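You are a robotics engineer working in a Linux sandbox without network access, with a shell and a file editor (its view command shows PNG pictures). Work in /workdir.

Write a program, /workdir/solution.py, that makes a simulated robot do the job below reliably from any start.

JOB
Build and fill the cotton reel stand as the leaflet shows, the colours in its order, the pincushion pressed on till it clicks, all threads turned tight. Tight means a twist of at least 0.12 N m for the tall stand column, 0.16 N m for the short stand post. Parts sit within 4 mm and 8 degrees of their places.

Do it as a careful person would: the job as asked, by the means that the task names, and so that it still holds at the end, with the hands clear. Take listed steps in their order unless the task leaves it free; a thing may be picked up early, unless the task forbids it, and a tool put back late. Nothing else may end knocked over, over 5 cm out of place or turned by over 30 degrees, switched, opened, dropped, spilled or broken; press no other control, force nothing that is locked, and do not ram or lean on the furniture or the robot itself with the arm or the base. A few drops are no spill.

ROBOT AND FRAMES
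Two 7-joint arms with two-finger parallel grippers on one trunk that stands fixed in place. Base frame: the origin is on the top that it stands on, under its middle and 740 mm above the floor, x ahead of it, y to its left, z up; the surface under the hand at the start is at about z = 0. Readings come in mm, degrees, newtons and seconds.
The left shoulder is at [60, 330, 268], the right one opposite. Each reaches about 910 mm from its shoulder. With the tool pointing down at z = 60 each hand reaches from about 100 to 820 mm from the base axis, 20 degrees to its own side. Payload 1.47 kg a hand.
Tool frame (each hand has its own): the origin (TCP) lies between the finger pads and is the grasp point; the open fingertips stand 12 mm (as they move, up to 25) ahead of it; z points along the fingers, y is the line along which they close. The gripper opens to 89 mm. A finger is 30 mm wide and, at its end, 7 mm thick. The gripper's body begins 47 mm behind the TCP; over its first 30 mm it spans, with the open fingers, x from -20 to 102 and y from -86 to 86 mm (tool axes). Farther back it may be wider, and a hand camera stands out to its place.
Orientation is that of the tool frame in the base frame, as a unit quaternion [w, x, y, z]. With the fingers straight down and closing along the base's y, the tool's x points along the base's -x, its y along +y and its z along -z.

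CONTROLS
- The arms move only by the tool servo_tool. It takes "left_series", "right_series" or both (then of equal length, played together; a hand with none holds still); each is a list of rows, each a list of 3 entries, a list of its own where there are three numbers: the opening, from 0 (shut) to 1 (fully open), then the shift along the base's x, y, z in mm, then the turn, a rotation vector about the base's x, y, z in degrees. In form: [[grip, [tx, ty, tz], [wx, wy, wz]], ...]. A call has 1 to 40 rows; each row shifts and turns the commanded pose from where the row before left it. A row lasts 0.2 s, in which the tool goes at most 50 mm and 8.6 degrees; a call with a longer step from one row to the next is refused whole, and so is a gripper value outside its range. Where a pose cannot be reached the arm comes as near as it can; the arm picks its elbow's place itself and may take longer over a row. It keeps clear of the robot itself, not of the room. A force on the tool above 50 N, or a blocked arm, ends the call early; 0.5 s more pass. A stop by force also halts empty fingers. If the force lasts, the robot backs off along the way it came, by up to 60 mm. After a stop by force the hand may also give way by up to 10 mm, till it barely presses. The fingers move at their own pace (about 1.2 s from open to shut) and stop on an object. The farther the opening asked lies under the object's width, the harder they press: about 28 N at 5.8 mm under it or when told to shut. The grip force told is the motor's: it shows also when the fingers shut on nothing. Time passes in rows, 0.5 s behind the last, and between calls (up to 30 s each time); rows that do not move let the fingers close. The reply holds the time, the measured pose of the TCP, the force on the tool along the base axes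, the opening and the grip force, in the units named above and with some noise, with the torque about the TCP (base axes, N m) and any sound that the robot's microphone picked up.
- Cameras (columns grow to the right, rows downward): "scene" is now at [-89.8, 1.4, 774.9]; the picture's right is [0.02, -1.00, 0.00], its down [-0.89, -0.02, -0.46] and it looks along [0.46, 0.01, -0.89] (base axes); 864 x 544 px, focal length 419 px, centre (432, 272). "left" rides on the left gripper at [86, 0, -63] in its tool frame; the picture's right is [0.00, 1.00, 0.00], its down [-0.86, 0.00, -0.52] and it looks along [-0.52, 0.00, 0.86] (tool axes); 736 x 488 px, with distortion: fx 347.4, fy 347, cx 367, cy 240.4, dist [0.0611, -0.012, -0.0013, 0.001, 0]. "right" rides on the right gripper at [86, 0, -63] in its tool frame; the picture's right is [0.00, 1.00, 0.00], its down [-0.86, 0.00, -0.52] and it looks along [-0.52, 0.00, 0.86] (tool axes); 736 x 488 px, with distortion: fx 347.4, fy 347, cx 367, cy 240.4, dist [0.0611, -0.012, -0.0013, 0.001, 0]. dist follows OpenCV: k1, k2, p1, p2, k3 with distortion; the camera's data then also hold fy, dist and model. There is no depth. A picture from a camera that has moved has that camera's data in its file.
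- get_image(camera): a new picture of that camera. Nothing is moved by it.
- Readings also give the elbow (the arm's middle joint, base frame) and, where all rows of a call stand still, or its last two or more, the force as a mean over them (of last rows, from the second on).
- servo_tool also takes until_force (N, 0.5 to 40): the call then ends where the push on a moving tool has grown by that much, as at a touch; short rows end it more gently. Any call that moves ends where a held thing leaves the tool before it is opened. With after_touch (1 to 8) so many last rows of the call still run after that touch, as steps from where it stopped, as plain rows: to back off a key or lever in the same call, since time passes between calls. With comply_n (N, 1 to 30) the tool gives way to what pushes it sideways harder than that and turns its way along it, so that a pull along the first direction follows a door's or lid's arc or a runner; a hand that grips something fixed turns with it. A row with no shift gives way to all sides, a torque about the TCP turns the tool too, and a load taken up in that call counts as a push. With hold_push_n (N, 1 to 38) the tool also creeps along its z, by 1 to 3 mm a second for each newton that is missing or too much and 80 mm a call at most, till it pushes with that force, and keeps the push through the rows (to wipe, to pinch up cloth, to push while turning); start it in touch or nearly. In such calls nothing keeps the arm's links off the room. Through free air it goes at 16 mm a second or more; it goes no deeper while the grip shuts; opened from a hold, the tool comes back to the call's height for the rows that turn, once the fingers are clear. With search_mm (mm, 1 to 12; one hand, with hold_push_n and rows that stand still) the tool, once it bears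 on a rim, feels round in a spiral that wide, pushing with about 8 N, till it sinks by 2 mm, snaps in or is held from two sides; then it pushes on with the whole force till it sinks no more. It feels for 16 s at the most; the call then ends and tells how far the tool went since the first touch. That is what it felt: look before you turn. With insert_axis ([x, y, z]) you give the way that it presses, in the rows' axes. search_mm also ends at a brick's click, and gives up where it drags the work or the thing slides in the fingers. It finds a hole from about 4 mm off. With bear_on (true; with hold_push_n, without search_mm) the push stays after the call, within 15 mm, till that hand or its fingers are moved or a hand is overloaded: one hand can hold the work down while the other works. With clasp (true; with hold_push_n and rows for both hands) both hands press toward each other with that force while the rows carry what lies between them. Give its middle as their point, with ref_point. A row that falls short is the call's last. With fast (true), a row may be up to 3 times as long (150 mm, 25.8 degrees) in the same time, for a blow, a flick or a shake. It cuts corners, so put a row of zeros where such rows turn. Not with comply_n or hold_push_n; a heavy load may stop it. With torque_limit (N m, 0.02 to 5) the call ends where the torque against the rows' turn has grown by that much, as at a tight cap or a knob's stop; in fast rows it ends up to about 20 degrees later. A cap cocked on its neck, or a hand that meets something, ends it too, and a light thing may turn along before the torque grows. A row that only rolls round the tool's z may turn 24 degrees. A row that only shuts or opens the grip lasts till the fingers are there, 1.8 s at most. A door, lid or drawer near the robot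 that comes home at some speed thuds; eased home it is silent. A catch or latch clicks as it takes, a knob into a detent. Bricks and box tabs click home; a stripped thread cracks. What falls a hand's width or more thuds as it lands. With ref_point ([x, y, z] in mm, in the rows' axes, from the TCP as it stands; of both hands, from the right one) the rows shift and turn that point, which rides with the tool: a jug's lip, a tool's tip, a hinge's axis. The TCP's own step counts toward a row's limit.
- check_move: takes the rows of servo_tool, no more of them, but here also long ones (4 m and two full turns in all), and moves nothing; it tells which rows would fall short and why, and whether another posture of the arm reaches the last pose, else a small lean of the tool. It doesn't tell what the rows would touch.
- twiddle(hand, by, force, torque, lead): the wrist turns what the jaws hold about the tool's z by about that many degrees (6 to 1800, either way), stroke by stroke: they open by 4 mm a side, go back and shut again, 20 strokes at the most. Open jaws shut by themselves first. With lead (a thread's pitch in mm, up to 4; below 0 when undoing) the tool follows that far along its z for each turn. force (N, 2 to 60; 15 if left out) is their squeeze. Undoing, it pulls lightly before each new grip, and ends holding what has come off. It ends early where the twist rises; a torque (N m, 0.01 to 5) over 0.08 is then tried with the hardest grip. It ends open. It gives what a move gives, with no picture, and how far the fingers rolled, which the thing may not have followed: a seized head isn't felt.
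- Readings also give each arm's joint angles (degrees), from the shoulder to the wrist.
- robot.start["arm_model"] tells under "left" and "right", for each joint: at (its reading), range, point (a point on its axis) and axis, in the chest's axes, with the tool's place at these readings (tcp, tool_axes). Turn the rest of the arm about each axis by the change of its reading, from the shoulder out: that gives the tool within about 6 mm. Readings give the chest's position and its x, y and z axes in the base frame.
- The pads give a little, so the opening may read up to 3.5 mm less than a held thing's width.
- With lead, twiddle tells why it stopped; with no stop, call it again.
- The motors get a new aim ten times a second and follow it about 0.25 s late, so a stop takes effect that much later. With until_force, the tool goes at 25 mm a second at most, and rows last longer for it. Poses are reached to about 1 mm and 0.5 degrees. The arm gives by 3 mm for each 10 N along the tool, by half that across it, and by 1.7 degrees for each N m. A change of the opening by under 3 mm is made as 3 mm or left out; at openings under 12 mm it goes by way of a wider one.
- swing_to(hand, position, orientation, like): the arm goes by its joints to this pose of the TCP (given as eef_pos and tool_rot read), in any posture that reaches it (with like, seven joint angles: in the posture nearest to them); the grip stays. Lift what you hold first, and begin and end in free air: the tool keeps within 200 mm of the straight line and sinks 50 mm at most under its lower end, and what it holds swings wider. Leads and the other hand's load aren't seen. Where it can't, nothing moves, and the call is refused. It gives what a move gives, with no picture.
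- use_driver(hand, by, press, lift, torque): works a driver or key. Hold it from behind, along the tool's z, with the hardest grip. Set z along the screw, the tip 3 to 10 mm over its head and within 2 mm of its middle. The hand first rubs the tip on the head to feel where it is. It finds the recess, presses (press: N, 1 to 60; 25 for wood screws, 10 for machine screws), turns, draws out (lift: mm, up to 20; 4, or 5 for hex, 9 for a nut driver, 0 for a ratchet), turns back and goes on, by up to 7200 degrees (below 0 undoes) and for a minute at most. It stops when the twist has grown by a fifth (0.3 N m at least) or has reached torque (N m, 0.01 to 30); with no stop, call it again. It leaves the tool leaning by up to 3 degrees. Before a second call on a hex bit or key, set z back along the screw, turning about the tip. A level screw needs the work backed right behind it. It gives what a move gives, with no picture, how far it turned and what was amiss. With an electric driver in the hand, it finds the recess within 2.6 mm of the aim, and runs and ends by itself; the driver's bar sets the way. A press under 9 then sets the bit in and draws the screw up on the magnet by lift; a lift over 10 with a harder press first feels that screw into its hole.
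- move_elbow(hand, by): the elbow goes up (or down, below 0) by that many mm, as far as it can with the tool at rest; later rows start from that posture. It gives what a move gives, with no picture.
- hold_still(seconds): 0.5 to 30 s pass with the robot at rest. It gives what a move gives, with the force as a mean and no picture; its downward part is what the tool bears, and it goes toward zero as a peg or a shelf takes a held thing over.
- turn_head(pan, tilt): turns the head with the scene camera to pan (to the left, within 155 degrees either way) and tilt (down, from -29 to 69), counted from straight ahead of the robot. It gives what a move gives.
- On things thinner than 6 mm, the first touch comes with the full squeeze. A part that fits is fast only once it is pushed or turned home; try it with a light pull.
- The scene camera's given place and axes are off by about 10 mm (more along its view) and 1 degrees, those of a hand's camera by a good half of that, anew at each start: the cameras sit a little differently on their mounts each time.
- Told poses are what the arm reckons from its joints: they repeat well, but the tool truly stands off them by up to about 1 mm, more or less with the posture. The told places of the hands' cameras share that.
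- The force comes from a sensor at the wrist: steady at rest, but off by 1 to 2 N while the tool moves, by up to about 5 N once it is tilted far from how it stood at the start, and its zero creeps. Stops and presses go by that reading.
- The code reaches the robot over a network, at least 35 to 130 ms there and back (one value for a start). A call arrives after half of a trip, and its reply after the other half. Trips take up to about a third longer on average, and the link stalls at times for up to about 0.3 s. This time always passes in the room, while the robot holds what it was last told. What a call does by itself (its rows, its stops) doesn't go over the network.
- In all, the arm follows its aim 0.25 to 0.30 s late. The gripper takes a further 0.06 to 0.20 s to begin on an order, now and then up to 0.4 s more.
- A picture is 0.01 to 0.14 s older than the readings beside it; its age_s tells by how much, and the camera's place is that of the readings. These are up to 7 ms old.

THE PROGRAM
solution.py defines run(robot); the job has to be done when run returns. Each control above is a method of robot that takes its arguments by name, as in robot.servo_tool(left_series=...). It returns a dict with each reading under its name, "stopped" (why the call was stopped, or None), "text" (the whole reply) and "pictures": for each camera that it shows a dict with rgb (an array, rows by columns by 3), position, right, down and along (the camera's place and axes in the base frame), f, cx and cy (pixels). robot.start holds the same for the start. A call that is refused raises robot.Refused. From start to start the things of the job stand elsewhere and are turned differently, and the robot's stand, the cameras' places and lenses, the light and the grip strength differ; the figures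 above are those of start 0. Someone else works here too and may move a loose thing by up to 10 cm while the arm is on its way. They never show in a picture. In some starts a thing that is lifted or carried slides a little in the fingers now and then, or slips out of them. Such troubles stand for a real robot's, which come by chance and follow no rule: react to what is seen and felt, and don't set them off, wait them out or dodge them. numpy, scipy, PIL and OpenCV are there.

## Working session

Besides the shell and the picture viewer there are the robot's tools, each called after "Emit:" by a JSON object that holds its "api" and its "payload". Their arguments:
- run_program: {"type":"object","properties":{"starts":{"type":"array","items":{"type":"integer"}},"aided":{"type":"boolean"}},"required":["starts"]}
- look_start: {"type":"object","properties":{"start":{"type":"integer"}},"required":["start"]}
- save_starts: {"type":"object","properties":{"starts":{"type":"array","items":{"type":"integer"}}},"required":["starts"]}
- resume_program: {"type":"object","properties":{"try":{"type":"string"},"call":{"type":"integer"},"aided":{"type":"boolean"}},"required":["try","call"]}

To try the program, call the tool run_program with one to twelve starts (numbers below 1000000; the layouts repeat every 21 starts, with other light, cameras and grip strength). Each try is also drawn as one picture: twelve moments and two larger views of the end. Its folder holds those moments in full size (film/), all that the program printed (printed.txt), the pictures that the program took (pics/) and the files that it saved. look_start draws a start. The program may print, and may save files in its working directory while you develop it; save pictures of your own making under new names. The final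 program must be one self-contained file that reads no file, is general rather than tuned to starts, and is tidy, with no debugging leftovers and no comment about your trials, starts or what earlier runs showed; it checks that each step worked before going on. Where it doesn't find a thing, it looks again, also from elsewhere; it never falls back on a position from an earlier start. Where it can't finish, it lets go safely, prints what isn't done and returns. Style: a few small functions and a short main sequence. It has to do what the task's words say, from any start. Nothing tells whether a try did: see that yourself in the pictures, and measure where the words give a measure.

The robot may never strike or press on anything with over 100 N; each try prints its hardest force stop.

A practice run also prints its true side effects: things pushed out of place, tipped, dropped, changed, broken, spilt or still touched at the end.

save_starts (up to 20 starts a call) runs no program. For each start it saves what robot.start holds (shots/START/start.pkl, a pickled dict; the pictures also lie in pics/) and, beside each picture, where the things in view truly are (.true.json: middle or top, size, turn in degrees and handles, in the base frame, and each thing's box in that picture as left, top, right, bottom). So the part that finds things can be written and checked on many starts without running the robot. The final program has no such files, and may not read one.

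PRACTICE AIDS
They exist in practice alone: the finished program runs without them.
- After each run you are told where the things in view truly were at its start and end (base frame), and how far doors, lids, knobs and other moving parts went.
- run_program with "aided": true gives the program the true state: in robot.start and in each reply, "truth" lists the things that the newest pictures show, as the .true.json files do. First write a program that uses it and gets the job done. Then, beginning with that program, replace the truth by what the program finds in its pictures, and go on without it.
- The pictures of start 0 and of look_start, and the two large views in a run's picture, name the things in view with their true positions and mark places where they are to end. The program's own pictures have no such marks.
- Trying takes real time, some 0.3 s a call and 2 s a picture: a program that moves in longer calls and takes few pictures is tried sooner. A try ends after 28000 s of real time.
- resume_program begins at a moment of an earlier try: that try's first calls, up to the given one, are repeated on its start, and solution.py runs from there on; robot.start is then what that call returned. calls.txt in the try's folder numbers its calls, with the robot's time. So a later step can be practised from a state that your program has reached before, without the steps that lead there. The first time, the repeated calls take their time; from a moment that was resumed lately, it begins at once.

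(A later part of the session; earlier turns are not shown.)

```bash
cd /workdir && cat src/b_vision.py
```

```text
# ---------------------------------------------------------------- seeing


def tints_of(logs):
    """Brightness and hue of each pixel relative to the grey table around it."""
    tints = cv2.transform(logs, np.float32([[1 / 3, 1 / 3, 1 / 3], [1, -1, 0], [0.5, 0.5, -1]]))
    small = cv2.resize(tints, None, fx=0.125, fy=0.125, interpolation=cv2.INTER_AREA)
    pale = (np.hypot(small[..., 1], small[..., 2]) < 0.3) & (small[..., 0] > np.percentile(small[..., 0], 50))
    grey = np.median(small[pale], 0) if pale.any() else np.float32([5, 0, 0])
    off = small - grey
    table = np.float32((np.hypot(off[..., 1], off[..., 2]) < 0.12) & (off[..., 0] > -0.5))[..., None]
    light = cv2.GaussianBlur(off * table, (0, 0), 5) / (cv2.GaussianBlur(table, (0, 0), 5)[..., None] + 0.02)
    return tints - grey - cv2.resize(light, tints.shape[1::-1])


def edges_of(logs):
    """Strength of the colour edges, as vectors at twice the angle of their normals."""
    dx, dy = (cv2.Sobel(logs, -1, *order, scale=1 / 8) for order in ((1, 0), (0, 1)))
    edges = np.dstack([(dx * dx - dy * dy).mean(2), 2 * (dx * dy).mean(2)])
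    strength = np.sqrt(np.linalg.norm(edges, axis=2, keepdims=True)) + 1e-6
    return edges / (strength * (strength + 0.06))


def likeness(tints, paint):
    dark, light, red, yellow = PAINTS[paint]
    hue = np.hypot(tints[..., 1] - red, tints[..., 2] - yellow) / (0.06 + 0.13 * np.hypot(red, yellow))
    shade = (tints[..., 0] - np.clip(tints[..., 0], dark, light)) / 0.1
    return np.exp(-(hue ** 2 + shade ** 2) / 2)


def unhidden(points, eye, things):
    """Which of the points are behind none of the things, as seen from the eye."""
    rays = points + np.geomspace(2.2, 150, 28)[:, None, None] * unit(eye - points)
    seen = np.ones(len(points), bool)
    for thing in things:
        near = seen & (apart(rays, thing.p).min(0) < apart(thing.world(thing.shape.hull), thing.p).max())
        seen[near] = ~thing.shape.contains(thing.local(rays[:, near])).any(0)
    return seen


class View:
    """A picture of a hand's camera, with where it was taken from."""

    def __init__(self, arm, picture):
        self.arm, self.width = arm, arm.width
        self.p, self.R = arm.p, arm.R
        self.focal, self.centre = np.array([picture["f"], picture["fy"]]), np.array([picture["cx"], picture["cy"]])
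        self.dist, self.told_axes = picture["dist"], np.array([picture[k] for k in ("right", "down", "along")]).T
        logs = np.log(cv2.GaussianBlur(np.float32(picture["rgb"]), (0, 0), 0.7) + 12)
        self.tints, self.edges = tints_of(logs), edges_of(logs)
        self.soft_edges = cv2.GaussianBlur(self.edges, (0, 0), 2.5)
        self.mount(arm.mount)
        self.mask_fingers()

    def mount(self, error):
        self.eye = self.p + self.R @ (CAMERA + error[:3])
        self.axes = self.told_axes @ turn(error[3:])

    def mask_fingers(self):
        clear = np.ones(self.tints.shape[:2], np.uint8)
        for corners in hand_corners(self.width)[:12]:
            cv2.fillConvexPoly(clear, cv2.convexHull(np.int32(self.pixels(self.p + corners @ self.R.T))), 0)
        self.clear = np.float32(cv2.erode(clear, np.ones((7, 7)), borderValue=0))

    def pixels(self, points):
        local = (points - self.eye) @ self.axes
        depth = np.maximum(local[..., 2], 10)
        x, y = local[..., 0] / depth, local[..., 1] / depth
        k1, k2, p1, p2, _ = self.dist
        r2 = np.minimum(x * x + y * y, 3)
        scale = 1 + r2 * (k1 + k2 * r2) + 2 * (p1 * y + p2 * x)
        return np.stack([x * scale + p2 * r2, y * scale + p1 * r2], -1) * self.focal + self.centre

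    def read(self, layer, points):
        """The layer's values where a table of points is seen; zero outside the picture."""
        return cv2.remap(layer, np.float32(self.pixels(points)), None, cv2.INTER_LINEAR)

    def shows(self, points, things=()):
        """Which of the points are in the picture, and behind neither the fingers nor these things."""
        _, across, ahead = ((points - self.p) @ self.R).T
        between = (np.abs(across) < self.width / 2 - 1) & (np.abs(ahead) < 25) & (apart(points, self.p) < 50)
        seen = between | (self.read(self.clear, points[None])[0] > 0.99)
        seen[seen] = unhidden(points[seen], self.eye, things)
        return seen

    def outline(self, things, others):
        """Points on the visible edges of the things, and the edges expected there."""
        points, along = [], []
        for thing in things:
            shape = thing.shape
            ray = unit(thing.local(self.eye) - shape.skin)
            front = ((ray * shape.normal).sum(1) > -0.087 * apart(ray, STILL)).reshape(-1, 36)
            inner = minimum_filter1d(front, 3, 0, mode="nearest") & minimum_filter1d(front, 3, 1, mode="wrap")
            grazed = (front & ~inner).ravel()
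            points.append(thing.world(np.vstack([shape.rim, shape.skin[grazed]])))
            along.append(np.vstack([shape.tangent, np.cross(shape.normal, ray)[grazed]]) @ thing.R.T)
        points, along = np.vstack(points), np.vstack(along)
        dx, dy = unit(self.pixels(points + along) - self.pixels(points)).T
        seen = self.shows(points, [*things, *others])
        return points[seen], np.stack([dy * dy - dx * dx, -2 * dx * dy], 1)[seen]


class Match(NamedTuple):
    """A thing as fitted to pictures, and how well its edges and its colour agree with them, from 0 to 1."""
    thing: Thing
    edge: float = 0
    colour: float = 0

    @property
    def worth(self):
        return self.edge + 0.5 * self.colour

    @property
    def good(self):
        return self.edge > 0.27 and self.colour > 0.03

    @property
    def sure(self):
        return self.edge > 0.38 and self.good

    @property
    def likely(self):
        """Enough for a thing that is where it was expected: the hand's shadow may hide its colour."""
        return self.edge > 0.42 or self.good


def fit(thing, views, others, shifts, turns=(), pivot=None, bias=0.02):
    """Moves a copy of the thing by at most these shifts and turns, till it agrees best with the views."""
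    pivot = thing.p if pivot is None else pivot
    moves = np.array([[*s, *STILL] for s in shifts] + [[*STILL, *t] for t in turns])
    spots, halo = thing.world(thing.shape.core if thing.lying else thing.shape.spots), thing.world(thing.shape.halo)
    clues = [(view, *view.outline([thing, *thing.riders], others), view.shows(spots, others + thing.riders))
             for view in views]
    clues = [clue for clue in clues if len(clue[1]) > 15]
    if not clues:
        return Match(thing)

    def moved(points, tries):
        move = tries @ moves
        return pivot + move[:, None, :3] + (points - pivot) @ turn(-move[:, 3:])

    def agreement(tries, soft=False):
        edge, colour = [], [np.zeros((len(tries), 1))]
        for view, points, expected, shown in clues:
            edge.append((view.read(view.soft_edges if soft else view.edges, moved(points, tries)) * expected).sum(2))
            inside, around = (likeness(view.read(view.tints, moved(p, tries)), thing.paint) for p in (spots, halo))
            colour.append(inside[:, shown] - 0.7 * around.mean(1, keepdims=True))
        return np.hstack(edge).mean(1), np.hstack(colour).mean(1)

    chance = np.random.default_rng(0)
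    tries = chance.uniform(-1, 1, (100 * len(moves) ** 2, len(moves)))
    tries[0] = 0
    for step in range(9):
        edge, colour = agreement(tries, soft=step < 2)
        best = tries[np.argsort(bias * (tries ** 2).sum(1) - edge - 0.4 * 0.7 ** step * colour)[:12]]
        spread = np.cov(best.T, bias=True) + (0.06 * 0.6 ** step) ** 2 * np.eye(len(moves))
        tries = np.vstack([best, chance.multivariate_normal(best[:3].mean(0), spread, 30 * len(moves)).clip(-1, 1)])
    (edge,), (colour,) = agreement(best[:1])
    return Match(thing.at(moved(thing.p[None], best[:1])[0, 0], turn((best[0] @ moves)[3:]) @ thing.R), edge, colour)


def fit_resting(thing, views, others, within):
    turns = [10 * Z] if thing.shape.period or thing.tilt > 20 else []
    return fit(thing, views, others, [within * X, within * Y], turns, thing.middle)


def fit_leaning(part, views, others, within):
    """A fit at any height and tilt, unless that sinks into what it lies on. It counts for less than a plain fit."""
    match = fit(part, views, others, within * np.eye(3), (3 + within) * part.R.T[:2], part.middle)
    core = match.thing.world(part.shape.core)
    sunk = match.thing.bottom < -2 or match.thing.lying and any(core[:, 2] < floor_under(core, others) + 1)
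    return Match(part) if sunk else match._replace(edge=match.edge - 0.04)


def fit_held(part, view, others):
    """How the part sits in the fingers: as it was gripped, unless it has plainly slid down or swung between them."""
    across, pads = view.R[:, 1], part.world((part.grasp - PAD) * Z)
    level = np.cross(Z, across)
    kept = fit(part, [view], others, [2 * level, 1.5 * across], [3 * Z] if part.shape.period else [])
    slid = max((fit(kept.thing.at(kept.thing.p - down * Z), [view], others, [1.5 * level, 7 * Z])
                for down in (2, 13, 24)), key=lambda match: match.edge)
    swung = fit(slid.thing, [view], others, [2.5 * level, across, 4 * Z], [15 * across], pads)
    return (kept, slid, swung)[np.argmax([max(kept.edge, 0.28), slid.edge - 0.05, swung.edge - 0.1])]


def nearest_views(thing, views, others, count):
    spots = thing.world(thing.shape.spots)
    worth = [view.shows(spots, others).mean() ** 2 / np.linalg.norm(view.eye - thing.p) for view in views]
    return [views[k] for k in np.argsort(worth)[::-1][:count] if worth[k] > 0]


def votes_for(paint, views, points):
    """How well the views show this colour at a table of points. Near views count most."""
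    weights = [view.read(view.clear, points) / ((points - view.eye) ** 2).sum(2) + 1e-8 for view in views]
    return np.average([likeness(view.read(view.tints, points), paint) for view in views], 0, weights)


def grid_over(region):
    (x0, y0), (x1, y1) = region
    return np.mgrid[x0:x1:3, y0:y1:3, 0:1].transpose(1, 2, 3, 0)[:, :, 0].astype(float)


def peaks(votes, grid, spacing):
    while votes.max() > 0.01:
        place = grid[np.unravel_index(votes.argmax(), votes.shape)]
        yield place
        votes[apart(grid, place) < spacing] = 0


def standing_places(thing, views, others, region):
    """The places in the region, away from the others, where the views show the thing's colour; the best first."""
    shape, grid = thing.shape, grid_over(region)
    votes = np.mean([votes_for(thing.paint, views, grid + z * Z) for z in np.unique(shape.spots[:, 2])], 0)
    votes = cv2.GaussianBlur(votes, (0, 0), shape.span / 6 if shape.period else 0.6)
    if not shape.period:
        inside, around = ([shift(votes, -p[:2] / 3, order=1, mode="nearest") for p in points]
                          for points in (shape.spots, shape.halo))
        votes = np.percentile(inside, 30, 0) - np.percentile(around, 70, 0)
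    for other in others:
        votes[other.distance(grid) < 6] = 0
    return peaks(votes, grid, shape.radius + 8)


def best_of(matches, others):
    """The best of the matches that are not in the place of another part."""
    parts = [other for other in others if other.grasp]
    return max(matches, key=lambda match: match.worth * all(part.distance(match.thing.middle) > 0 for part in parts))


def detect(thing, views, others, region):
    """The best match for the thing, standing somewhere in the region."""
    best, period = Match(thing), thing.shape.period or 15
    for count, place in zip(range(12), standing_places(thing, views, others, region)):
        near = nearest_views(thing.at(place, np.eye(3)), views, others, 3)
        guesses = [thing.at(place, attitude(bearing(thing.R[:, 0]) + wrap(yaw, period))) for yaw in range(0, period, 15)]
        best = best_of([best, *[fit_resting(guess, near, others, 14) for guess in guesses]], others)
        if best.good and count >= (1 if thing.shape.period else 3):
            break
    return fit_resting(best.thing, nearest_views(best.thing, views, others, 4), others, 4) if best.edge else best


def floor_under(points, things):
    """The height of what a part would lie on at these points: the table, the foot or the pin block."""
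    return np.max([(thing.shape in (FOOT, BLOCK)) * (thing.distance(points) < -2) * thing.shape.height
                   for thing in things], 0)


def fallen_places(thing, views, others, region):
    """The points, away from the others, where the views show a patch of the part's colour; the best first."""
    radius, flat = thing.shape.radius, grid_over(region)
    flat[..., 2] = floor_under(flat, others) + radius
    grid = np.array([flat + z * Z for z in ((0, 12, 30) if thing.shape is PIN else (0,))])
    votes = np.array([votes_for(thing.paint, views, level) for level in grid])
    votes = gaussian_filter(votes, (0, radius / 6, radius / 6)) - gaussian_filter(votes, (0, radius, radius))
    for other in others:
        if other.shape not in (FOOT, BLOCK):
            votes[:, other.distance(flat) < 6] = 0
    return peaks(votes, grid, radius + 12)


def poses_through(thing, views, place, tilts, count):
    """The part in those poses through this point that best follow the colour in the views."""
    attitudes = np.array([attitude(yaw, tilt) for tilt in tilts for yaw in range(0, 360, 15)])
    heights = thing.shape.core[:, 2]
    cores = place + (heights - heights[:, None])[..., None] * attitudes[:, None, None, :, 2]
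    votes = votes_for(thing.paint, views, cores.reshape(-1, 9, 3)).mean(1).reshape(-1, 9) * (cores[..., 2].min(2) > -2)
    return [thing.at(place - heights[votes[k].argmax()] * attitudes[k, :, 2], attitudes[k])
            for k in np.argsort(-votes.max(1))[:count]]


def fallen_matches(thing, views, others, place):
    """Fits of the part lying at this point. By the foot or the block, a pin may also lean or stick in a hole."""
    near = nearest_views(thing.at(place, np.eye(3)), views, others, 4)
    for guess in poses_through(thing, views, place, [thing.shape.flat], 12 if thing.shape is PIN else 24):
        yield fit_resting(guess.at(guess.p + (floor_under(place, others) - guess.bottom) * Z), near, others, 8)
    if thing.shape is PIN and any(other.shape in (FOOT, BLOCK) and other.distance(place) < 50 for other in others):
        for guess in poses_through(thing, views, place, (2, 12, 24, 55, 66, 78), 8):
            yield fit_leaning(guess, near, others, 8)


def detect_fallen(thing, views, others, region):
    """The best match for the part, lying or leaning somewhere in the region."""
    best = Match(thing)
    for count, place in zip(range(15), fallen_places(thing, views, others, region)):
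        best = best_of([best, *fallen_matches(thing, views, others, place)], others)
        if best.sure and count >= 3:
            break
    near = nearest_views(best.thing, views, others, 5)
    match = max(fit_resting(best.thing, near, others, 3), fit_leaning(best.thing, near, others, 4), key=lambda m: m.edge)
    return match._replace(thing=thing.at(match.thing.p, attitude(bearing(match.thing.R[:, 2]), match.thing.tilt)))


def find(thing, views, others, region):
    """The best match for the thing in the region, whether it stands or has fallen over."""
    match = Match(thing) if thing.shape is PIN else detect(thing, views, others, region)
    if match.sure or thing.shape.period:
        return match
    return max(match, detect_fallen(thing, views, others, region), key=lambda m: m.edge)


def ring_near(place, view, within):
    """The pixel of the brass ring that the view shows near this place, if it shows one."""
    reach = within + 9
    patch = np.mgrid[-reach:reach + 0.1:0.25, -reach:reach + 0.1:0.25, 0:1].transpose(1, 2, 3, 0)[:, :, 0]
    inner = slice(4 * within, -4 * within)
    ring = cv2.GaussianBlur(np.float32(np.abs(apart(patch[inner, inner], STILL) - 5.3) < 1.3), (0, 0), 1.5)
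    match = cv2.matchTemplate(view.read(view.tints, place + patch)[..., 2].clip(-0.1, 0.7), ring, cv2.TM_CCOEFF_NORMED)
    if match.max() > 0.6 and view.shows(place + circle(0, 9, 8)).all():
        return view.pixels(place + [*np.array(np.unravel_index(match.argmax(), match.shape)) / 4 - within, 0])


def calibrate(arm, views, foot):
    """Works out how the arm's camera sits on its mount, from the brass rings of the foot as seen from all round.

    A guess holds the foot's shift and turn, then the mount's. Returns the foot, or None if the views disagree."""

    def assume(guess):
        for view in views:
            view.mount(guess[3:])
        return foot.at(foot.p + [*guess[:2], 0], turn(guess[2] * Z) @ foot.R)

    def sightings(guess, within):
        places = assume(guess).world(RINGS)
        return [(view, k, pixel) for view in views for k in range(4)
                if (pixel := ring_near(places[k], view, within)) is not None]

    def misfit(guess, seen):
        places = assume(guess).world(RINGS)
        return np.concatenate([view.pixels(places[k]) - pixel for view, k, pixel in seen] + [guess[3:] / 60])

    guess = max((np.r_[0, 0, yaw, arm.mount] for yaw in range(0, 90, 15)), key=lambda g: len(sightings(g, 18)))
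    for within, noise in ((21, 2), (5, 0.4)):
        seen = sightings(guess, within)
        guess = least_squares(misfit, guess, loss="cauchy", f_scale=noise, args=[seen]).x
    if len(seen) < 12 or np.percentile(np.abs(misfit(guess, seen)), 85) > 1.2:
        return None
    arm.mount, foot = guess[3:], assume(guess)
    for view in views:
        view.mask_fingers()
    return foot
```

```bash
cd /workdir && cat dev/rec.py dev/lg.sh dev/sub.py dev/sumlog.py; ls runs | tail -20; cat build.sh
```

```text
# ---------------------------------------------------------------- dev recorder
import pickle as _pk, builtins as _bi, time as _time, sys as _sys
np.set_printoptions(suppress=True, linewidth=220, precision=1)
_log = open("log.txt", "w", buffering=1)
def dbg(*a): _bi.print(*a, file=_log)
def print(*a): _bi.print(f"t{_S.last['clock']:.0f}", *a); dbg("PRINT", *a); _lost.append('not to be found' in str(a[0])); assert sum(_lost) < 4 or 'CRASH' in a
_S = None; _lost = []
_tf = open('truths.pkl', 'wb')
_KIND = {FOOT: 'iron stand', COLUMN: 'tall', PIN: 'brass', PLATE: 'upper', POST: 'short', CUSHION: 'pincush', LARGE_REEL: 'large', SMALL_REEL: 'small', BLOCK: 'pin block'}
def _true(t):
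    c = t.world(t.shape.height / 2 * Z); T = [u for u in _S.truth or [] if u['name'].startswith(_KIND.get(t.shape, '?'))]
    if not T: return ''
    u = min(T, key=lambda u: np.linalg.norm(u['centre'] - c))
    return f"true-est {np.array(u['centre']) - c} tilt {u['tilt']}" + (f" dyaw {wrap(u['yaw'] - bearing(t.R[:, 0]), 90):.1f}" if t.shape.period else f" ddir {wrap(u['yaw'] - bearing(t.R[:, 2]), 90):.0f}" if t.lying else '')
class _Rec:
    def __init__(s, robot):
        s._r = robot; s.start = robot.start; s.Refused = robot.Refused; s.n = 0; s.last = dict(robot.start); s.truth = robot.start.get('truth'); s.job = None; s.h = 'left'
    def __getattr__(s, name):
        f = getattr(s._r, name)
        def call(**k):
            try: r = f(**k)
            except s.Refused as e:
                dbg('   REFUSED', name, np.array(k.get('position', [])), str(e)[:200]); raise
            s.n += 1; s.truth = r.get('truth') or s.truth
            if r.get('truth'): _pk.dump((s.n, name, r.get('clock'), r['truth']), _tf); _tf.flush()
            if name == 'get_image':
                h = k['camera']; pic = dict(r['pictures'][h])
                pic.update(p=np.array(s.last[h + '_eef_pos']), R=rotation_of(s.last[h + '_tool_rot']), w=s.last[h + '_grip_width'], hand=h, truth=s.truth); del pic['rgb']
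                if s.job:
                    pic['mount'] = [a.mount for a in s.job.arms if a.hand == h][0]
                    pic['things'] = [(t.name, t.p, t.R) for t in s.job.others()]; pic['load'] = [a.load.name for a in s.job.arms if a.load]
                pic['png'] = cv2.imencode('.jpg', r['pictures'][h]['rgb'], [1, 97, cv2.IMWRITE_JPEG_SAMPLING_FACTOR, cv2.IMWRITE_JPEG_SAMPLING_FACTOR_444])[1].tobytes()
                _pk.dump(pic, open(f'v{s.n:04d}_{h[0]}.pkl', 'wb')); dbg(f'   #{s.n} image {h}')
            elif name == 'check_move':
                if 'every row is in reach' not in r['text']: dbg(f'   #{s.n} check', r['text'][:260].replace('\n', ' '))
            else:
                s.last = r; h = s.h = k.get('hand') or ('left' if 'left_series' in k else 'right' if 'right_series' in k else s.h)
                x = {a: b for a, b in k.items() if not a.endswith('series') and a not in ('hand', 'orientation', 'like', 'position')}
                load = [a.load for a in s.job.arms if a.load] if s.job else []
                if name != 'hold_still' or r.get('heard') or r['stopped']:
                    dbg(f"   #{s.n} t{r['clock']:.0f} {name[:5]} {h[0]}", np.array(r[h + '_eef_pos']), 'f', np.array(r[h + '_ft_force']), 'tz %.2f' % r[h + '_torque'][2], 'w', r[h + '_grip_width'],
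                        *x.values(), (r['stopped'] or '').split(';')[0].replace('the force on the tool changed by as much as was asked', 'touch'), r.get('heard') or '', r.get('fingers rolled', ''), np.round(r[h + '_joint angles']).astype(int) if name == 'swing_to' else '')
            return r
        return call
_fit, _detect, _depth = fit, detect, [0]
def fit(thing, views, others, shifts, turns=(), *a, **k):
    m = _fit(thing, views, others, shifts, turns, *a, **k)
    if not _depth[0]: dbg(f'   fit {thing.name} {len(shifts)}+{len(turns)} d', m.thing.p - thing.p, turn_between(thing.R, m.thing.R), f'e{m.edge:.2f} c{m.colour:.2f}', _true(m.thing))
    return m
def detect(thing, *a, **k):
    _depth[0] += 1; m = _detect(thing, *a, **k); _depth[0] -= 1
    dbg(f'   detect {thing.name}', m.thing.p, f'e{m.edge:.2f} c{m.colour:.2f}', _true(m.thing)); return m
_detect_fallen = detect_fallen
def detect_fallen(thing, *a, **k):
    _depth[0] += 1; m = _detect_fallen(thing, *a, **k); _depth[0] -= 1
    dbg(f'   fallen {thing.name}', m.thing.middle, 'tilt %.0f dir %.0f' % (m.thing.tilt, bearing(m.thing.R[:, 2])), f'e{m.edge:.2f} c{m.colour:.2f}', _true(m.thing)); return m
_fit_held = fit_held
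def fit_held(part, view, *a):
    _depth[0] += 1; m = _fit_held(part, view, *a); _depth[0] -= 1
    d = m.thing.p - part.p
    dbg(f'   held {part.name}', d, turn_between(part.R, m.thing.R), f'e{m.edge:.2f}', _true(m.thing), 'SLID' if abs(d[2]) > .01 else ''); return m
def _trace(name):
    f = getattr(Job, name)
    def g(self, *a, **k):
        _S.job = self
        dbg(f"{name.upper()} t{_S.last['clock']:.0f}", *[getattr(getattr(x, 'part', x), 'name', getattr(x, 'hand', '')) for x in a[:2]])
        if name == 'hover': dbg('   grip', a[1].arm.hand, 'cost %.1f' % a[1].cost, a[1].facing, a[1].pitch, 'tilt %.0f dir %.0f' % (a[0].tilt, bearing(a[0].R[:, 2])), a[0].middle)
        return f(self, *a, **k)
    setattr(Job, name, g)
for _n in ('survey', 'search', 'fetch', 'aim', 'insert', 'screw', 'press', 'seen_in_place', 'put_down', 'hover'): _trace(_n)
_run = run
def run(robot):
    global _S
    t = _time.time(); dbg('wall start', _time.strftime('%H:%M:%S')); _S = _Rec(robot)
    try: (globals().get('experiment') or _run)(_S)
    except Exception as e:
        import traceback; dbg(traceback.format_exc()); print('CRASH', repr(e)[:150], traceback.extract_tb(e.__traceback__)[-1].lineno)
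    finally: dbg('wall', _time.time() - t, 'cpu', _time.process_time())
#!/bin/bash
# lg.sh RUNDIR [from-pattern] : condensed log
grep -v " swing \| image " /workdir/runs/$1/log.txt | awk -v p="${2:-SURVEY}" '$0~p{f=1} f' | grep -v "servo . .* w 88.9 *$" | grep -v "servo . \[.* \(2[34][0-9]\|3[0-9][0-9]\)\.[0-9 ]\] f" | cut -c1-170
A,B,C,D,J=['/workdir/src/'+n for n in ('a_shapes.py','b_vision.py','c_motion.py','d_plan.py','e_job.py')]
def sub(f,a,b):
    s=open(f).read(); assert s.count(a)==1,(f,a,s.count(a)); open(f,'w').write(s.replace(a,b))
import sys,re,glob
for pat in sys.argv[1:]:
  for f in sorted(glob.glob(f'/workdir/runs/{pat}*/log.txt')):
    out=[];ph='';n=0
    for l in open(f):
        w=l.split()
        if not w: continue
        if w[0] in('FETCH','AIM','INSERT','SCREW','PRESS','CONFIRM','SEARCH','SURVEY') or w[0].isupper() and w[0]!='REFUSED':
            if ph=='INSERT': out.append(f'x{n}')
            ph=w[0];n=0
            if ph=='AIM': out.append('| '+w[2][0].upper()+':'+''.join(x[:3] for x in w[-2:]))
            if ph=='PRINT': out.append('<<'+' '.join(w[1:])[:70]+'>>')
            if ph in('SEARCH','PUT_DOWN'): out.append(ph)
        elif ph=='INSERT' and re.search(r'w [\d.]+ (3|7) ',l): n+=1
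        elif 'REFUSED' in l: out.append('REF')
        elif ' check ' in l: out.append('chk')
        elif w[0]=='wall' and w[1]!='start': out.append(f'wall {float(w[1]):.0f} cpu {float(w[3]):.0f}')
        if w[0]=='held':
            e=float(re.search(r' e(-?[\d.]+)',l)[1])
            if e<.38 or 'SLID' in l: out.append(f'({ph[:3]} held e{e}'+(' SLID'+re.search(r'\[.*?\] \[.*?\]',l)[0] if 'SLID' in l else '')+')')
        if w[0]=='fit':
            e=float(re.search(r' e(-?[\d.]+)',l)[1]);c=float(re.search(r' c(-?[\d.]+)',l)[1])
            if e<.33 or c<.12: out.append(f'({ph[:3]} {w[1][:4]} e{e} c{c})')
    print(f.split('/')[-2],' '.join(out))
024_start2
025_start58
026_start58
027_start21
027_start25
027_start27
027_start35
028_start21
029_start27
030_start27
031_start25
032_start25
033_start23
033_start39
033_start44
033_start46
033_start51
033_start52
033_start56
033_start58
#!/bin/sh
cd /workdir; cat src/*.py > tmp/clean.py
if [ "$1" = clean ]; then cp tmp/clean.py solution.py; else cat tmp/clean.py dev/rec.py $1 > solution.py; fi
python3 -m py_compile solution.py && rm -rf __pycache__
```

```bash
cd /workdir && python3 dev/sumlog.py 033 | cut -c1-1200; grep -n "PRINT" runs/033_start23/log.txt | head; 
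```

```text
033_start23 | L:stacol (AIM held e0.52 SLID[ 0.7 -0.2 -2.3] [0. 0. 0.]) x1 | L:pin1 x4 | L:pin2 (AIM held e0.57 SLID[ 1.8  2.7 -1.4] [ 1.8 -1.1  0. ]) x1 <<the brass pin 2 does not go home>> | L:pin2 x3 <<the brass pin 2 does not go home>> | L:pin2 (AIM held e0.59 SLID[-0.2  0.3 -0.6] [0. 0. 0.]) x1 <<the brass pin 2 does not go home>> | L:pin2 x1 <<the brass pin 2 does not go home>> | L:pin2 x2 <<the brass pin 2 does not go home>> | L:pin2 x1 <<the brass pin 2 does not go home>> | L:pin2 x1 <<the brass pin 2 does not go home>> PUT_DOWN <<not done: brass pin 2, brass pin 3, brass pin 4, large green reel, lar>> wall 646 cpu 45
033_start39 | L:stacol x1 | L:pin1 x9 <<the brass pin 1 does not go in>> | L:pin1 x1 (HOV bras e0.69 c0.11) | L:pin2 x1 | L:pin3 x1 | L:pin4 x1 | R:greree x1 | R:bluree x1 | L:yelree x1 | L:redree x1 | R:tiepla x1 (SEE foot e0.3 c0.34) | L:stapos (AIM tall e0.42 c0.0) x1 (HOV smal e0.57 c0.08) | R:ree1 x1 | R:ree2 x1 | L:ree2 x1 | R:ree1 x1 | R:rigpin x1 <<the stand is built>> wall 1567 cpu 67
033_start44 | L:stacol x1 | L:pin1 x1 | L:pin2 x9 <<the brass pin 2 does not go in>> | L:pin2 x2 | L:pin3 (AIM held e0.72 SLID[ 0.2 -2.3 -0.5] [0. 0. 0.]) x3 | L:pin4 x1 | L:greree x1 | R:bluree (AIM bras e0.67 c0.1) x1 | L:yelree x1 | L:redree x1 | L:tiepla x1 | L:stapos (AIM tall e0.5 c0.0) x1 | L:ree1 x1 <<the fingers missed the small pink reel 2>> (HOV smal e0.02 c0.0) <<the small pink reel 2 was not where it had been>> | L:ree2 x1 | L:ree2 x1 | L:ree1 x1 | L:lefpin (AIM held e0.69 SLID[-1.2  0.4 -1.3] [0. 0. 0.]) x1 <<the stand is built>> wall 1598 cpu 76
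033_start46 | R:stacol x1 | R:pin1 x1 (HOV bras e0.64 c0.09) | L:pin2 x1 (HOV bras e0.65 c0.08) (HOV bras e0.64 c0.06) | L:pin3 (INS held e0.72 SLID[-0.1  0.1 -1.2] [0. 0. 0.]) x9 <<the brass pin 3 does not go in>> | L:pin3 x1 | L:pin4 x1 | L:greree x1 | R:bluree (AIM bras e0.73 c0.06) x1 | R:yelree x1 (HOV larg e0.01 c0.0) <<the large red reel was not where it had been>> | L:redree x1 | L:tiepla x1 (SEE foot e0.32 c0.35) | R:stapos (AIM tall e0.54 c0.0) x1 (HOV smal e0.57 c0.09) | R:ree1 x1 | R:ree2 x1 | L:ree2 x1 | R:ree1 x1 | R:rigpin x1 <<the stand is built>> wall 1692 cpu 80
033_start51 | L:stacol x1 | L:pin1 x1 (SEE bras e0.69 c0.06) | L:pin2 x1 | R:pin3 x1 | R:pin4 x1 | L:greree (AIM bras e0.69 c0.11) x1 | R:bluree x1 | R:yelree x1 | L:redree x1 | R:tiepla (AIM held e0.47 SLID[-0.   0.2 -6. ] [-0.  -0.   1.8]) x1 (SEE foot e0.31 c0.29) (SEE foot e0.31 c0.29) | R:stapos (AIM tall e0.49 c0.0) x1 | R:ree1 x7 | L:ree2 x1 (HOV smal e0.57 c-0.05) | L:ree2 x3 | R:ree1 x1 | R:rigpin x1 <<the stand is built>> wall 1691 cpu 76
033_start52 | L:stacol x1 | L:pin1 x1 | L:pin2 x1 | L:pin3 x1 | L:pin4 (INS held e0.73 SLID[-0.6  0.9 -1. ] [0. 0. 0.]) x2 | L:greree x1 | L:bluree x1 | R:yelree x1 | L:redree x1 | L:tiepla x1 | L:stapos (AIM tall e0.45 c0.0) x1 | R:ree1 x1 (HOV smal e0.01 c0.0) <<the small pink reel 2 was not where it had been>> | R:ree2 x1 | L:ree2 x1 | R:ree1 x1 | L:lefpin x1 <<the stand is built>> wall 1578 cpu 69
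033_start56 | L:stacol x1 | R:pin1 x1 (HOV bras e0.61 c0.11) | L:pin2 x1 (HOV bras e0.63 c0.1) (HOV bras e0.63 c0.07) | L:pin3 x1 | L:pin4 x1 | L:greree x1 | L:bluree x1 | L:yelree x1 | L:redree x1 | R:tiepla x1 (SEE foot e0.31 c0.31) | R:stapos (AIM tall e0.53 c0.0) x1 | R:ree1 (AIM held e0.53 SLID[-0.1 -1.1  1.7] [0. 0. 0.]) x3 | L:ree2 x1 | R:ree2 x1 | R:ree1 x1 | R:rigpin x1 <<the stand is built>> wall 1550 cpu 70
033_start58 | L:stacol x1 | L:pin1 x1 | L:pin2 (INS held e0.75 SLID[ 0.1  0.6 -0.4] [0. 0. 0.]) x3 (HOV bras e0.63 c0.09) | L:pin3 x1 | L:pin4 x1 (HOV larg e-0.0 c0.0) <<the large green reel was not where it had been>> | L:greree x1 | R:bluree x1 | L:yelree (INS foot e0.46 c0.07) x1 | L:redree x1 | L:tiepla x1 <<the fingers missed the short stand post>> <<the fingers missed the short stand post>> | R:stapos (AIM tall e0.42 c0.0) x1 (HOV smal e0.46 c0.08) | L:ree1 x1 | L:ree2 x1 | R:ree2 x1 | R:ree1 x1 | L:lefpin x1 <<the stand is built>> wall 1696 cpu 74
209:PRINT the brass pin 2 does not go home
238:PRINT the brass pin 2 does not go home
253:PRINT the brass pin 2 does not go home
268:PRINT the brass pin 2 does not go home
290:PRINT the brass pin 2 does not go home
305:PRINT the brass pin 2 does not go home
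320:PRINT the brass pin 2 does not go home
332:PRINT not done: brass pin 2, brass pin 3, brass pin 4, large green reel, large blue reel, large yellow reel, large red reel, upper tier plate, short stand post, small white reel 1, small pink reel 2, small white reel 2, small pink reel 1, pincushion
```

```bash
cd /workdir && awk '/FETCH.*brass pin 2/{f=1} f{print; n++} n>130{exit}' runs/033_start23/log.txt | cut -c1-200
```

```text
FETCH t320 brass pin 2 brass pin 2
   #163 t322 servo l [277.1 333.9 300.1] f [ 0.1 -0.1 -0.3] tz -0.01 w 16.0    
   #164 t325 swing l [273.4 560.1 300.4] f [-0.2  0.2 -0.2] tz 0.01 w 16.0    [-32 -24 -18 126   3  88  41]
HOVER t325 brass pin 2 brass pin 2
   grip left cost 15.0 180 15 tilt 0 dir 0 [272.6 558.1  37. ]
   #166 t327 servo l [272.1 562.2 165.9] f [-0.2  0.2  0.2] tz 0.00 w 20.7    
   #168 image left
   fit pin block 2+1 d [-0.   0.4  0. ] [ 0.   0.  -0.1] e0.50 c0.79 
   fit brass pin 2 2+0 d [-0.1 -4.2 -0. ] [0. 0. 0.] e0.52 c0.38 true-est [-0.5  3.6  0. ] tilt 0
   #169 t329 servo l [272.8 557.8 106.6] f [-0.2  0.3  0.3] tz 0.01 w 20.7    
   #171 image left
   fit pin block 2+1 d [ 0.1 -0.6  0. ] [ 0.   0.  -0.1] e0.44 c0.76 
   fit brass pin 2 2+0 d [-0.1  0.4  0. ] [0. 0. 0.] e0.50 c0.44 true-est [-0.6  3.8  0. ] tilt 0
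   #172 t332 servo l [273.2 558.   78.3] f [-0.4  0.1  0.1] tz 0.01 w 20.7 5    
   #173 t333 servo l [272.4 557.1  71.2] f [-0.2  0.3  0.3] tz 0.01 w 20.7 5    
   #174 t335 servo l [272.4 557.2  71.2] f [-0.1  0.3  0.3] tz 0.00 w 6.8    
   #175 t336 servo l [272.8 557.1 101.6] f [-0.3  0.4 -0.5] tz 0.01 w 6.8    
AIM t336 left brass pin 2
   #176 t338 servo l [272.6 557.1 299.3] f [-0.2 -0.4 -0.5] tz 0.01 w 6.8    
   #177 t339 swing l [188.6 339.  299.9] f [-0.1  0.4 -0.2] tz 0.01 w 6.8    [-25 -62   1 148  10 107  37]
   #179 t341 servo l [189.3 339.3 128.4] f [-0.2  0.1 -0.1] tz 0.00 w 6.8    
   #181 image left
   held brass pin 2 [ 1.8  2.7 -1.4] [ 1.8 -1.1  0. ] e0.57 true-est [1.1 1.6 0.9] tilt 0 SLID
   fit foot 2+1 d [0.4 0.4 0. ] [0. 0. 0.] e0.55 c0.58 true-est [-0.3 -0.2  6. ] tilt 0 dyaw -0.4
INSERT t342 left brass pin 2
   #182 t343 servo l [188.7 338.4 101.2] f [-0.1  0.3 -0.1] tz 0.01 w 6.8    
   #183 t344 servo l [188.7 338.5  91.2] f [-0.2  0.4 -0.2] tz 0.01 w 6.8    
   #184 t346 servo l [188.8 338.5  84.5] f [-0.4 -0.4  0. ] tz 0.02 w 6.8 3 stopped in row 6 (left hand): touch   
   #185 t347 servo l [189.1 338.3  80.7] f [-0.2 -1.4  0.5] tz 0.00 w 6.8 6    
   #186 t348 servo l [189.  338.3  80.6] f [ 0.2 -1.2  0.1] tz 0.00 w 6.8 6    
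   #187 t349 servo l [189.  338.3  80.6] f [ 0.1 -1.1  0. ] tz 0.00 w 6.8 6    
PRINT the brass pin 2 does not go home
AIM t349 left brass pin 2
   #188 t350 servo l [189.  339.  299.8] f [-0.1  0.5 -0.3] tz 0.01 w 6.8    
   #189 t352 swing l [189.2 339.1 299.9] f [-0.1  0.3 -0.3] tz 0.01 w 6.8    [-26 -61   1 147  10 108  36]
   #191 t353 servo l [188.3 338.2 129.8] f [-0.5  0.5  0. ] tz 0.03 w 6.8    
   #193 image left
   held brass pin 2 [ 0.  -0.8 -0. ] [0. 0. 0.] e0.58 true-est [0.9 2.4 1.7] tilt 3 
   fit foot 2+1 d [ 0.  -0.6  0. ] [ 0.  0. -0.] e0.56 c0.57 true-est [-0.3  0.4  6. ] tilt 0 dyaw -0.4
INSERT t354 left brass pin 2
   #194 t355 servo l [189.  338.6 101.5] f [-0.2  0.5  0.1] tz 0.03 w 6.8    
   #195 t357 servo l [188.5 339.1  91.6] f [-0.2  0.2 -0.1] tz 0.01 w 6.8    
   #196 t358 servo l [188.7 339.   84.7] f [-0.3 -0.2  0. ] tz 0.01 w 6.8 3 stopped in row 5 (left hand): touch   
   #197 t360 servo l [189.1 338.8 100.9] f [-0.1  0.3 -0.3] tz 0.01 w 6.8    
   #199 image left
   held brass pin 2 [-0.1 -0.1 -0. ] [0. 0. 0.] e0.58 true-est [1.2 2.  1.7] tilt 3 
   fit foot 2+1 d [ 0.  -0.1  0. ] [0.  0.  0.1] e0.55 c0.65 true-est [-0.4  0.6  6. ] tilt 0 dyaw -0.5
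   #200 t362 servo l [188.9 340.4 101.8] f [-0.2  0.1 -0.3] tz 0.01 w 6.8    
   #201 t363 servo l [189.8 340.6  91.4] f [-0.1  0.2  0. ] tz 0.01 w 6.8    
   #202 t365 servo l [190.2 340.3  85.9] f [-0.2  0.3  0.5] tz 0.00 w 6.8 3 stopped in row 5 (left hand): touch   
   #203 t366 servo l [190.3 340.2 102.2] f [-0.1  0.4 -0.2] tz 0.01 w 6.8    
   #205 image left
   held brass pin 2 [ 0.2  0.1 -0. ] [0. 0. 0.] e0.59 true-est [1.  2.5 1.6] tilt 3 
   fit foot 2+1 d [0.1 0.1 0. ] [ 0.  0. -0.] e0.55 c0.64 true-est [-0.5  0.5  6. ] tilt 0 dyaw -0.5
   #206 t368 servo l [187.8 337.8 101.8] f [-0.2  0.2 -0.5] tz 0.01 w 6.8    
   #207 t369 servo l [188.4 338.1  90.9] f [-0.1  0.3  0.1] tz 0.01 w 6.8    
   #208 t371 servo l [188.4 338.1  84.1] f [0.5 0.3 0.1] tz 0.02 w 6.8 3    
   #209 t372 servo l [188.4 338.   84.1] f [0.7 0.4 0.3] tz 0.02 w 6.8 6    
   #210 t373 servo l [188.4 338.   84.2] f [0.7 0.2 0.3] tz 0.02 w 6.8 6    
   #211 t374 servo l [188.3 338.   84.2] f [0.8 0.2 0.4] tz 0.02 w 6.8 6    
PRINT the brass pin 2 does not go home
AIM t374 left brass pin 2
   #212 t375 servo l [187.3 338.4 298.8] f [-0.3  0.  -0.5] tz 0.01 w 6.8    
   #213 t377 swing l [188.5 339.  300.5] f [-0.2  0.2 -0.4] tz 0.01 w 6.8    [-25 -61   0 147  10 108  36]
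   #215 t378 servo l [188.6 338.7 129. ] f [-0.2  0.1  0.2] tz 0.01 w 6.8    
   #217 image left
   held brass pin 2 [-0.2  0.3 -0.6] [0. 0. 0.] e0.59 true-est [0.9 1.6 2.1] tilt 2 SLID
   fit foot 2+1 d [-0.2  0.5  0. ] [0. 0. 0.] e0.53 c0.59 true-est [-0.3 -0.   6. ] tilt 0 dyaw -0.5
INSERT t379 left brass pin 2
   #218 t380 servo l [189.5 338.9 102.8] f [-0.2  0.4 -0.2] tz 0.02 w 6.8    
   #219 t382 servo l [188.4 338.8  91.6] f [ 0.1  0.2 -0.3] tz 0.01 w 6.8    
   #220 t384 servo l [188.9 338.1  81.8] f [-0.3 -0.3 -0.3] tz 0.02 w 6.8 3    
   #221 t384 servo l [189.  338.1  81.9] f [-0.3 -0.2 -0.3] tz 0.01 w 6.8 6    
   #222 t385 servo l [189.1 338.1  82. ] f [-0.3 -0.3 -0.2] tz 0.02 w 6.8 6    
   #223 t386 servo l [189.1 338.1  82. ] f [-0.2 -0.3 -0.2] tz 0.01 w 6.8 6    
PRINT the brass pin 2 does not go home
AIM t386 left brass pin 2
   #224 t388 servo l [188.6 338.7 299.5] f [ 0.   0.2 -0.1] tz 0.00 w 6.8    
   #225 t389 swing l [188.7 338.8 300. ] f [ 0.   0.3 -0.4] tz 0.00 w 6.8    [-26 -61   1 147  10 108  36]
   #227 t390 servo l [188.4 339.1 129.8] f [ 0.2  0.2 -0.4] tz 0.00 w 6.8    
   #229 image left
   held brass pin 2 [ 0.2 -0.2 -0. ] [0. 0. 0.] e0.61 true-est [0.6 2.3 2.1] tilt 2 
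   fit foot 2+1 d [-0.1  0.   0. ] [ 0.  0. -0.] e0.54 c0.58 true-est [-0.2 -0.1  6. ] tilt 0 dyaw -0.5
INSERT t391 left brass pin 2
   #230 t393 servo l [189.1 339.2 102.5] f [-0.2  0.4 -0.3] tz 0.02 w 6.8    
   #231 t394 servo l [188.1 338.9  91.7] f [ 0.   0.3 -0.2] tz 0.01 w 6.8    
   #232 t396 servo l [188.7 338.4  84.2] f [-0.2 -0.4 -0.1] tz 0.02 w 6.8 3 stopped in row 6 (left hand): touch   
   #233 t397 servo l [188.5 338.6  82.5] f [ 0.  -2.5  0.4] tz 0.01 w 6.8 6    
   #234 t398 servo l [188.4 338.6  82.5] f [ 0.  -2.3  0.3] tz 0.01 w 6.8 6    
   #235 t398 servo l [188.4 338.6  82.4] f [ 0.  -2.3  0.2] tz 0.01 w 6.8 6    
PRINT the brass pin 2 does not go home
AIM t398 left brass pin 2
   #236 t400 servo l [187.9 339.2 299. ] f [-0.1  0.2 -0.5] tz 0.01 w 6.8    
   #237 t401 swing l [188.3 339.2 300.4] f [-0.2  0.3 -0.4] tz 0.01 w 6.8    [-26 -61   0 147  10 108  36]
   #239 t403 servo l [188.5 338.9 129.3] f [-0.3  0.5 -0.3] tz 0.03 w 6.8    
   #241 image left
   held brass pin 2 [-0.4 -0.6  0. ] [0. 0. 0.] e0.61 true-est [0.8 3.  1.4] tilt 2 
   fit foot 2+1 d [-0.  -0.7 -0. ] [ 0.   0.  -0.1] e0.56 c0.58 true-est [-0.2  0.6  6. ] tilt 0 dyaw -0.4
INSERT t404 left brass pin 2
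   #242 t405 servo l [189.5 339.5 102.3] f [0.1 0.6 0.1] tz 0.02 w 6.8    
   #243 t406 servo l [188.9 338.5  91.4] f [-0.1  0.2 -0.2] tz 0.01 w 6.8    
   #244 t408 servo l [188.9 338.6  85.3] f [0. 0. 0.] tz 0.01 w 6.8 3 stopped in row 6 (left hand): touch   
   #245 t409 servo l [188.4 338.8 101.4] f [-0.1  0.4 -0.4] tz 0.01 w 6.8    
   #247 image left
   held brass pin 2 [0.3 0.5 0. ] [0. 0. 0.] e0.60 true-est [0.9 1.8 1.8] tilt 3 
   fit foot 2+1 d [-0.   0.3  0. ] [0. 0. 0.] e0.56 c0.65 true-est [-0.2  0.3  6. ] tilt 0 dyaw -0.4
   #248 t412 servo l [189.7 339.8 102.2] f [ 0.1  0.3 -0.4] tz 0.00 w 6.8    
   #249 t413 servo l [188.6 339.8  92.4] f [ 0.1  0.3 -0.3] tz 0.01 w 6.8    
   #250 t415 servo l [189.4 338.6  84.6] f [-0.3 -0.2 -0.3] tz 0.01 w 6.8 3 stopped in row 6 (left hand): touch   
   #251 t416 servo l [189.7 339.1  84.3] f [-0.6 -0.3 -0.6] tz 0.02 w 6.8 6 stopped in row 2 (left hand): touch   
   #252 t417 servo l [189.8 339.4  80.6] f [-0.5 -2.8  0.5] tz 0.01 w 6.8 6    
   #253 t418 servo l [189.8 339.4  80.5] f [-0.4 -2.7  0.4] tz 0.01 w 6.8 6    
PRINT the brass pin 2 does not go home
AIM t418 left brass pin 2
   #254 t419 servo l [189.6 339.6 299.2] f [ 0.   0.3 -0.3] tz 0.01 w 6.8    
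   #255 t420 swing l [189.  338.7 300. ] f [ 0.1  0.5 -0.3] tz 0.01 w 6.8    [-26 -61   1 147  10 108  36]
   #257 t422 servo l [187.6 338.9 129.5] f [0.3 0.6 0.2] tz 0.00 w 6.8    
   #259 image left
   held brass pin 2 [-0.2 -0.1  0. ] [0. 0. 0.] e0.53 true-est [0.9 1.9 2.4] tilt 4 
   fit foot 2+1 d [0.1 0.5 0. ] [0.  0.  0.1] e0.53 c0.59 true-est [-0.2 -0.2  6. ] tilt 0 dyaw -0.5
INSERT t423 left brass pin 2
   #260 t424 servo l [189.4 340.3 102.4] f [0.3 0.5 0.1] tz 0.01 w 6.8    
   #261 t426 servo l [189.  338.7  92.4] f [-0.2  0.1  0. ] tz 0.01 w 6.8    
   #262 t427 servo l [188.2 338.8  82.4] f [ 0.5 -1.8 -0.1] tz 0.03 w 6.8 3    
   #263 t428 servo l [188.3 338.6  82.4] f [ 0.3 -0.4  0. ] tz 0.03 w 6.8 6    
   #264 t429 servo l [188.3 338.6  82.3] f [ 0.4 -0.4  0. ] tz 0.03 w 6.8 6    
   #265 t430 servo l [188.3 338.6  82.3] f [ 0.2 -0.4 -0.1] tz 0.03 w 6.8 6    
PRINT the brass pin 2 does not go home
AIM t430 left brass pin 2
   #266 t431 servo l [188.4 339.2 299.5] f [-0.5  0.1 -0.4] tz 0.03 w 6.8    
   #267 t433 swing l [188.9 339.6 300.4] f [ 0.1  0.4 -0.2] tz 0.01 w 6.8    [-26 -61   0 147  10 108  36]
```

```bash
cd /workdir && ls runs/033_start23 | grep -v "^v0" ; sed -n 180,190p runs/033_start23/calls.txt | cut -c1-400; cat runs/033_start23/printed.txt | tail -30 | cut -c1-300
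```

```text
calls.txt
film
film.png
log.txt
pics
printed.txt
solution.py
truths.pkl
180 341.9 s hold_still
181 342.0 s get_image
182 343.0 s servo_tool
183 344.3 s servo_tool
184 346.1 s servo_tool
185 347.1 s servo_tool
186 347.9 s servo_tool
187 348.7 s servo_tool
188 350.4 s servo_tool
189 351.5 s swing_to
190 351.6 s check_move
t349 the brass pin 2 does not go home
t374 the brass pin 2 does not go home
t386 the brass pin 2 does not go home
t398 the brass pin 2 does not go home
t418 the brass pin 2 does not go home
t430 the brass pin 2 does not go home
t442 the brass pin 2 does not go home
t468 not done: brass pin 2, brass pin 3, brass pin 4, large green reel, large blue reel, large yellow reel, large red reel, upper tier plate, short stand post, small white reel 1, small pink reel 2, small white reel 2, small pink reel 1, pincushion
```

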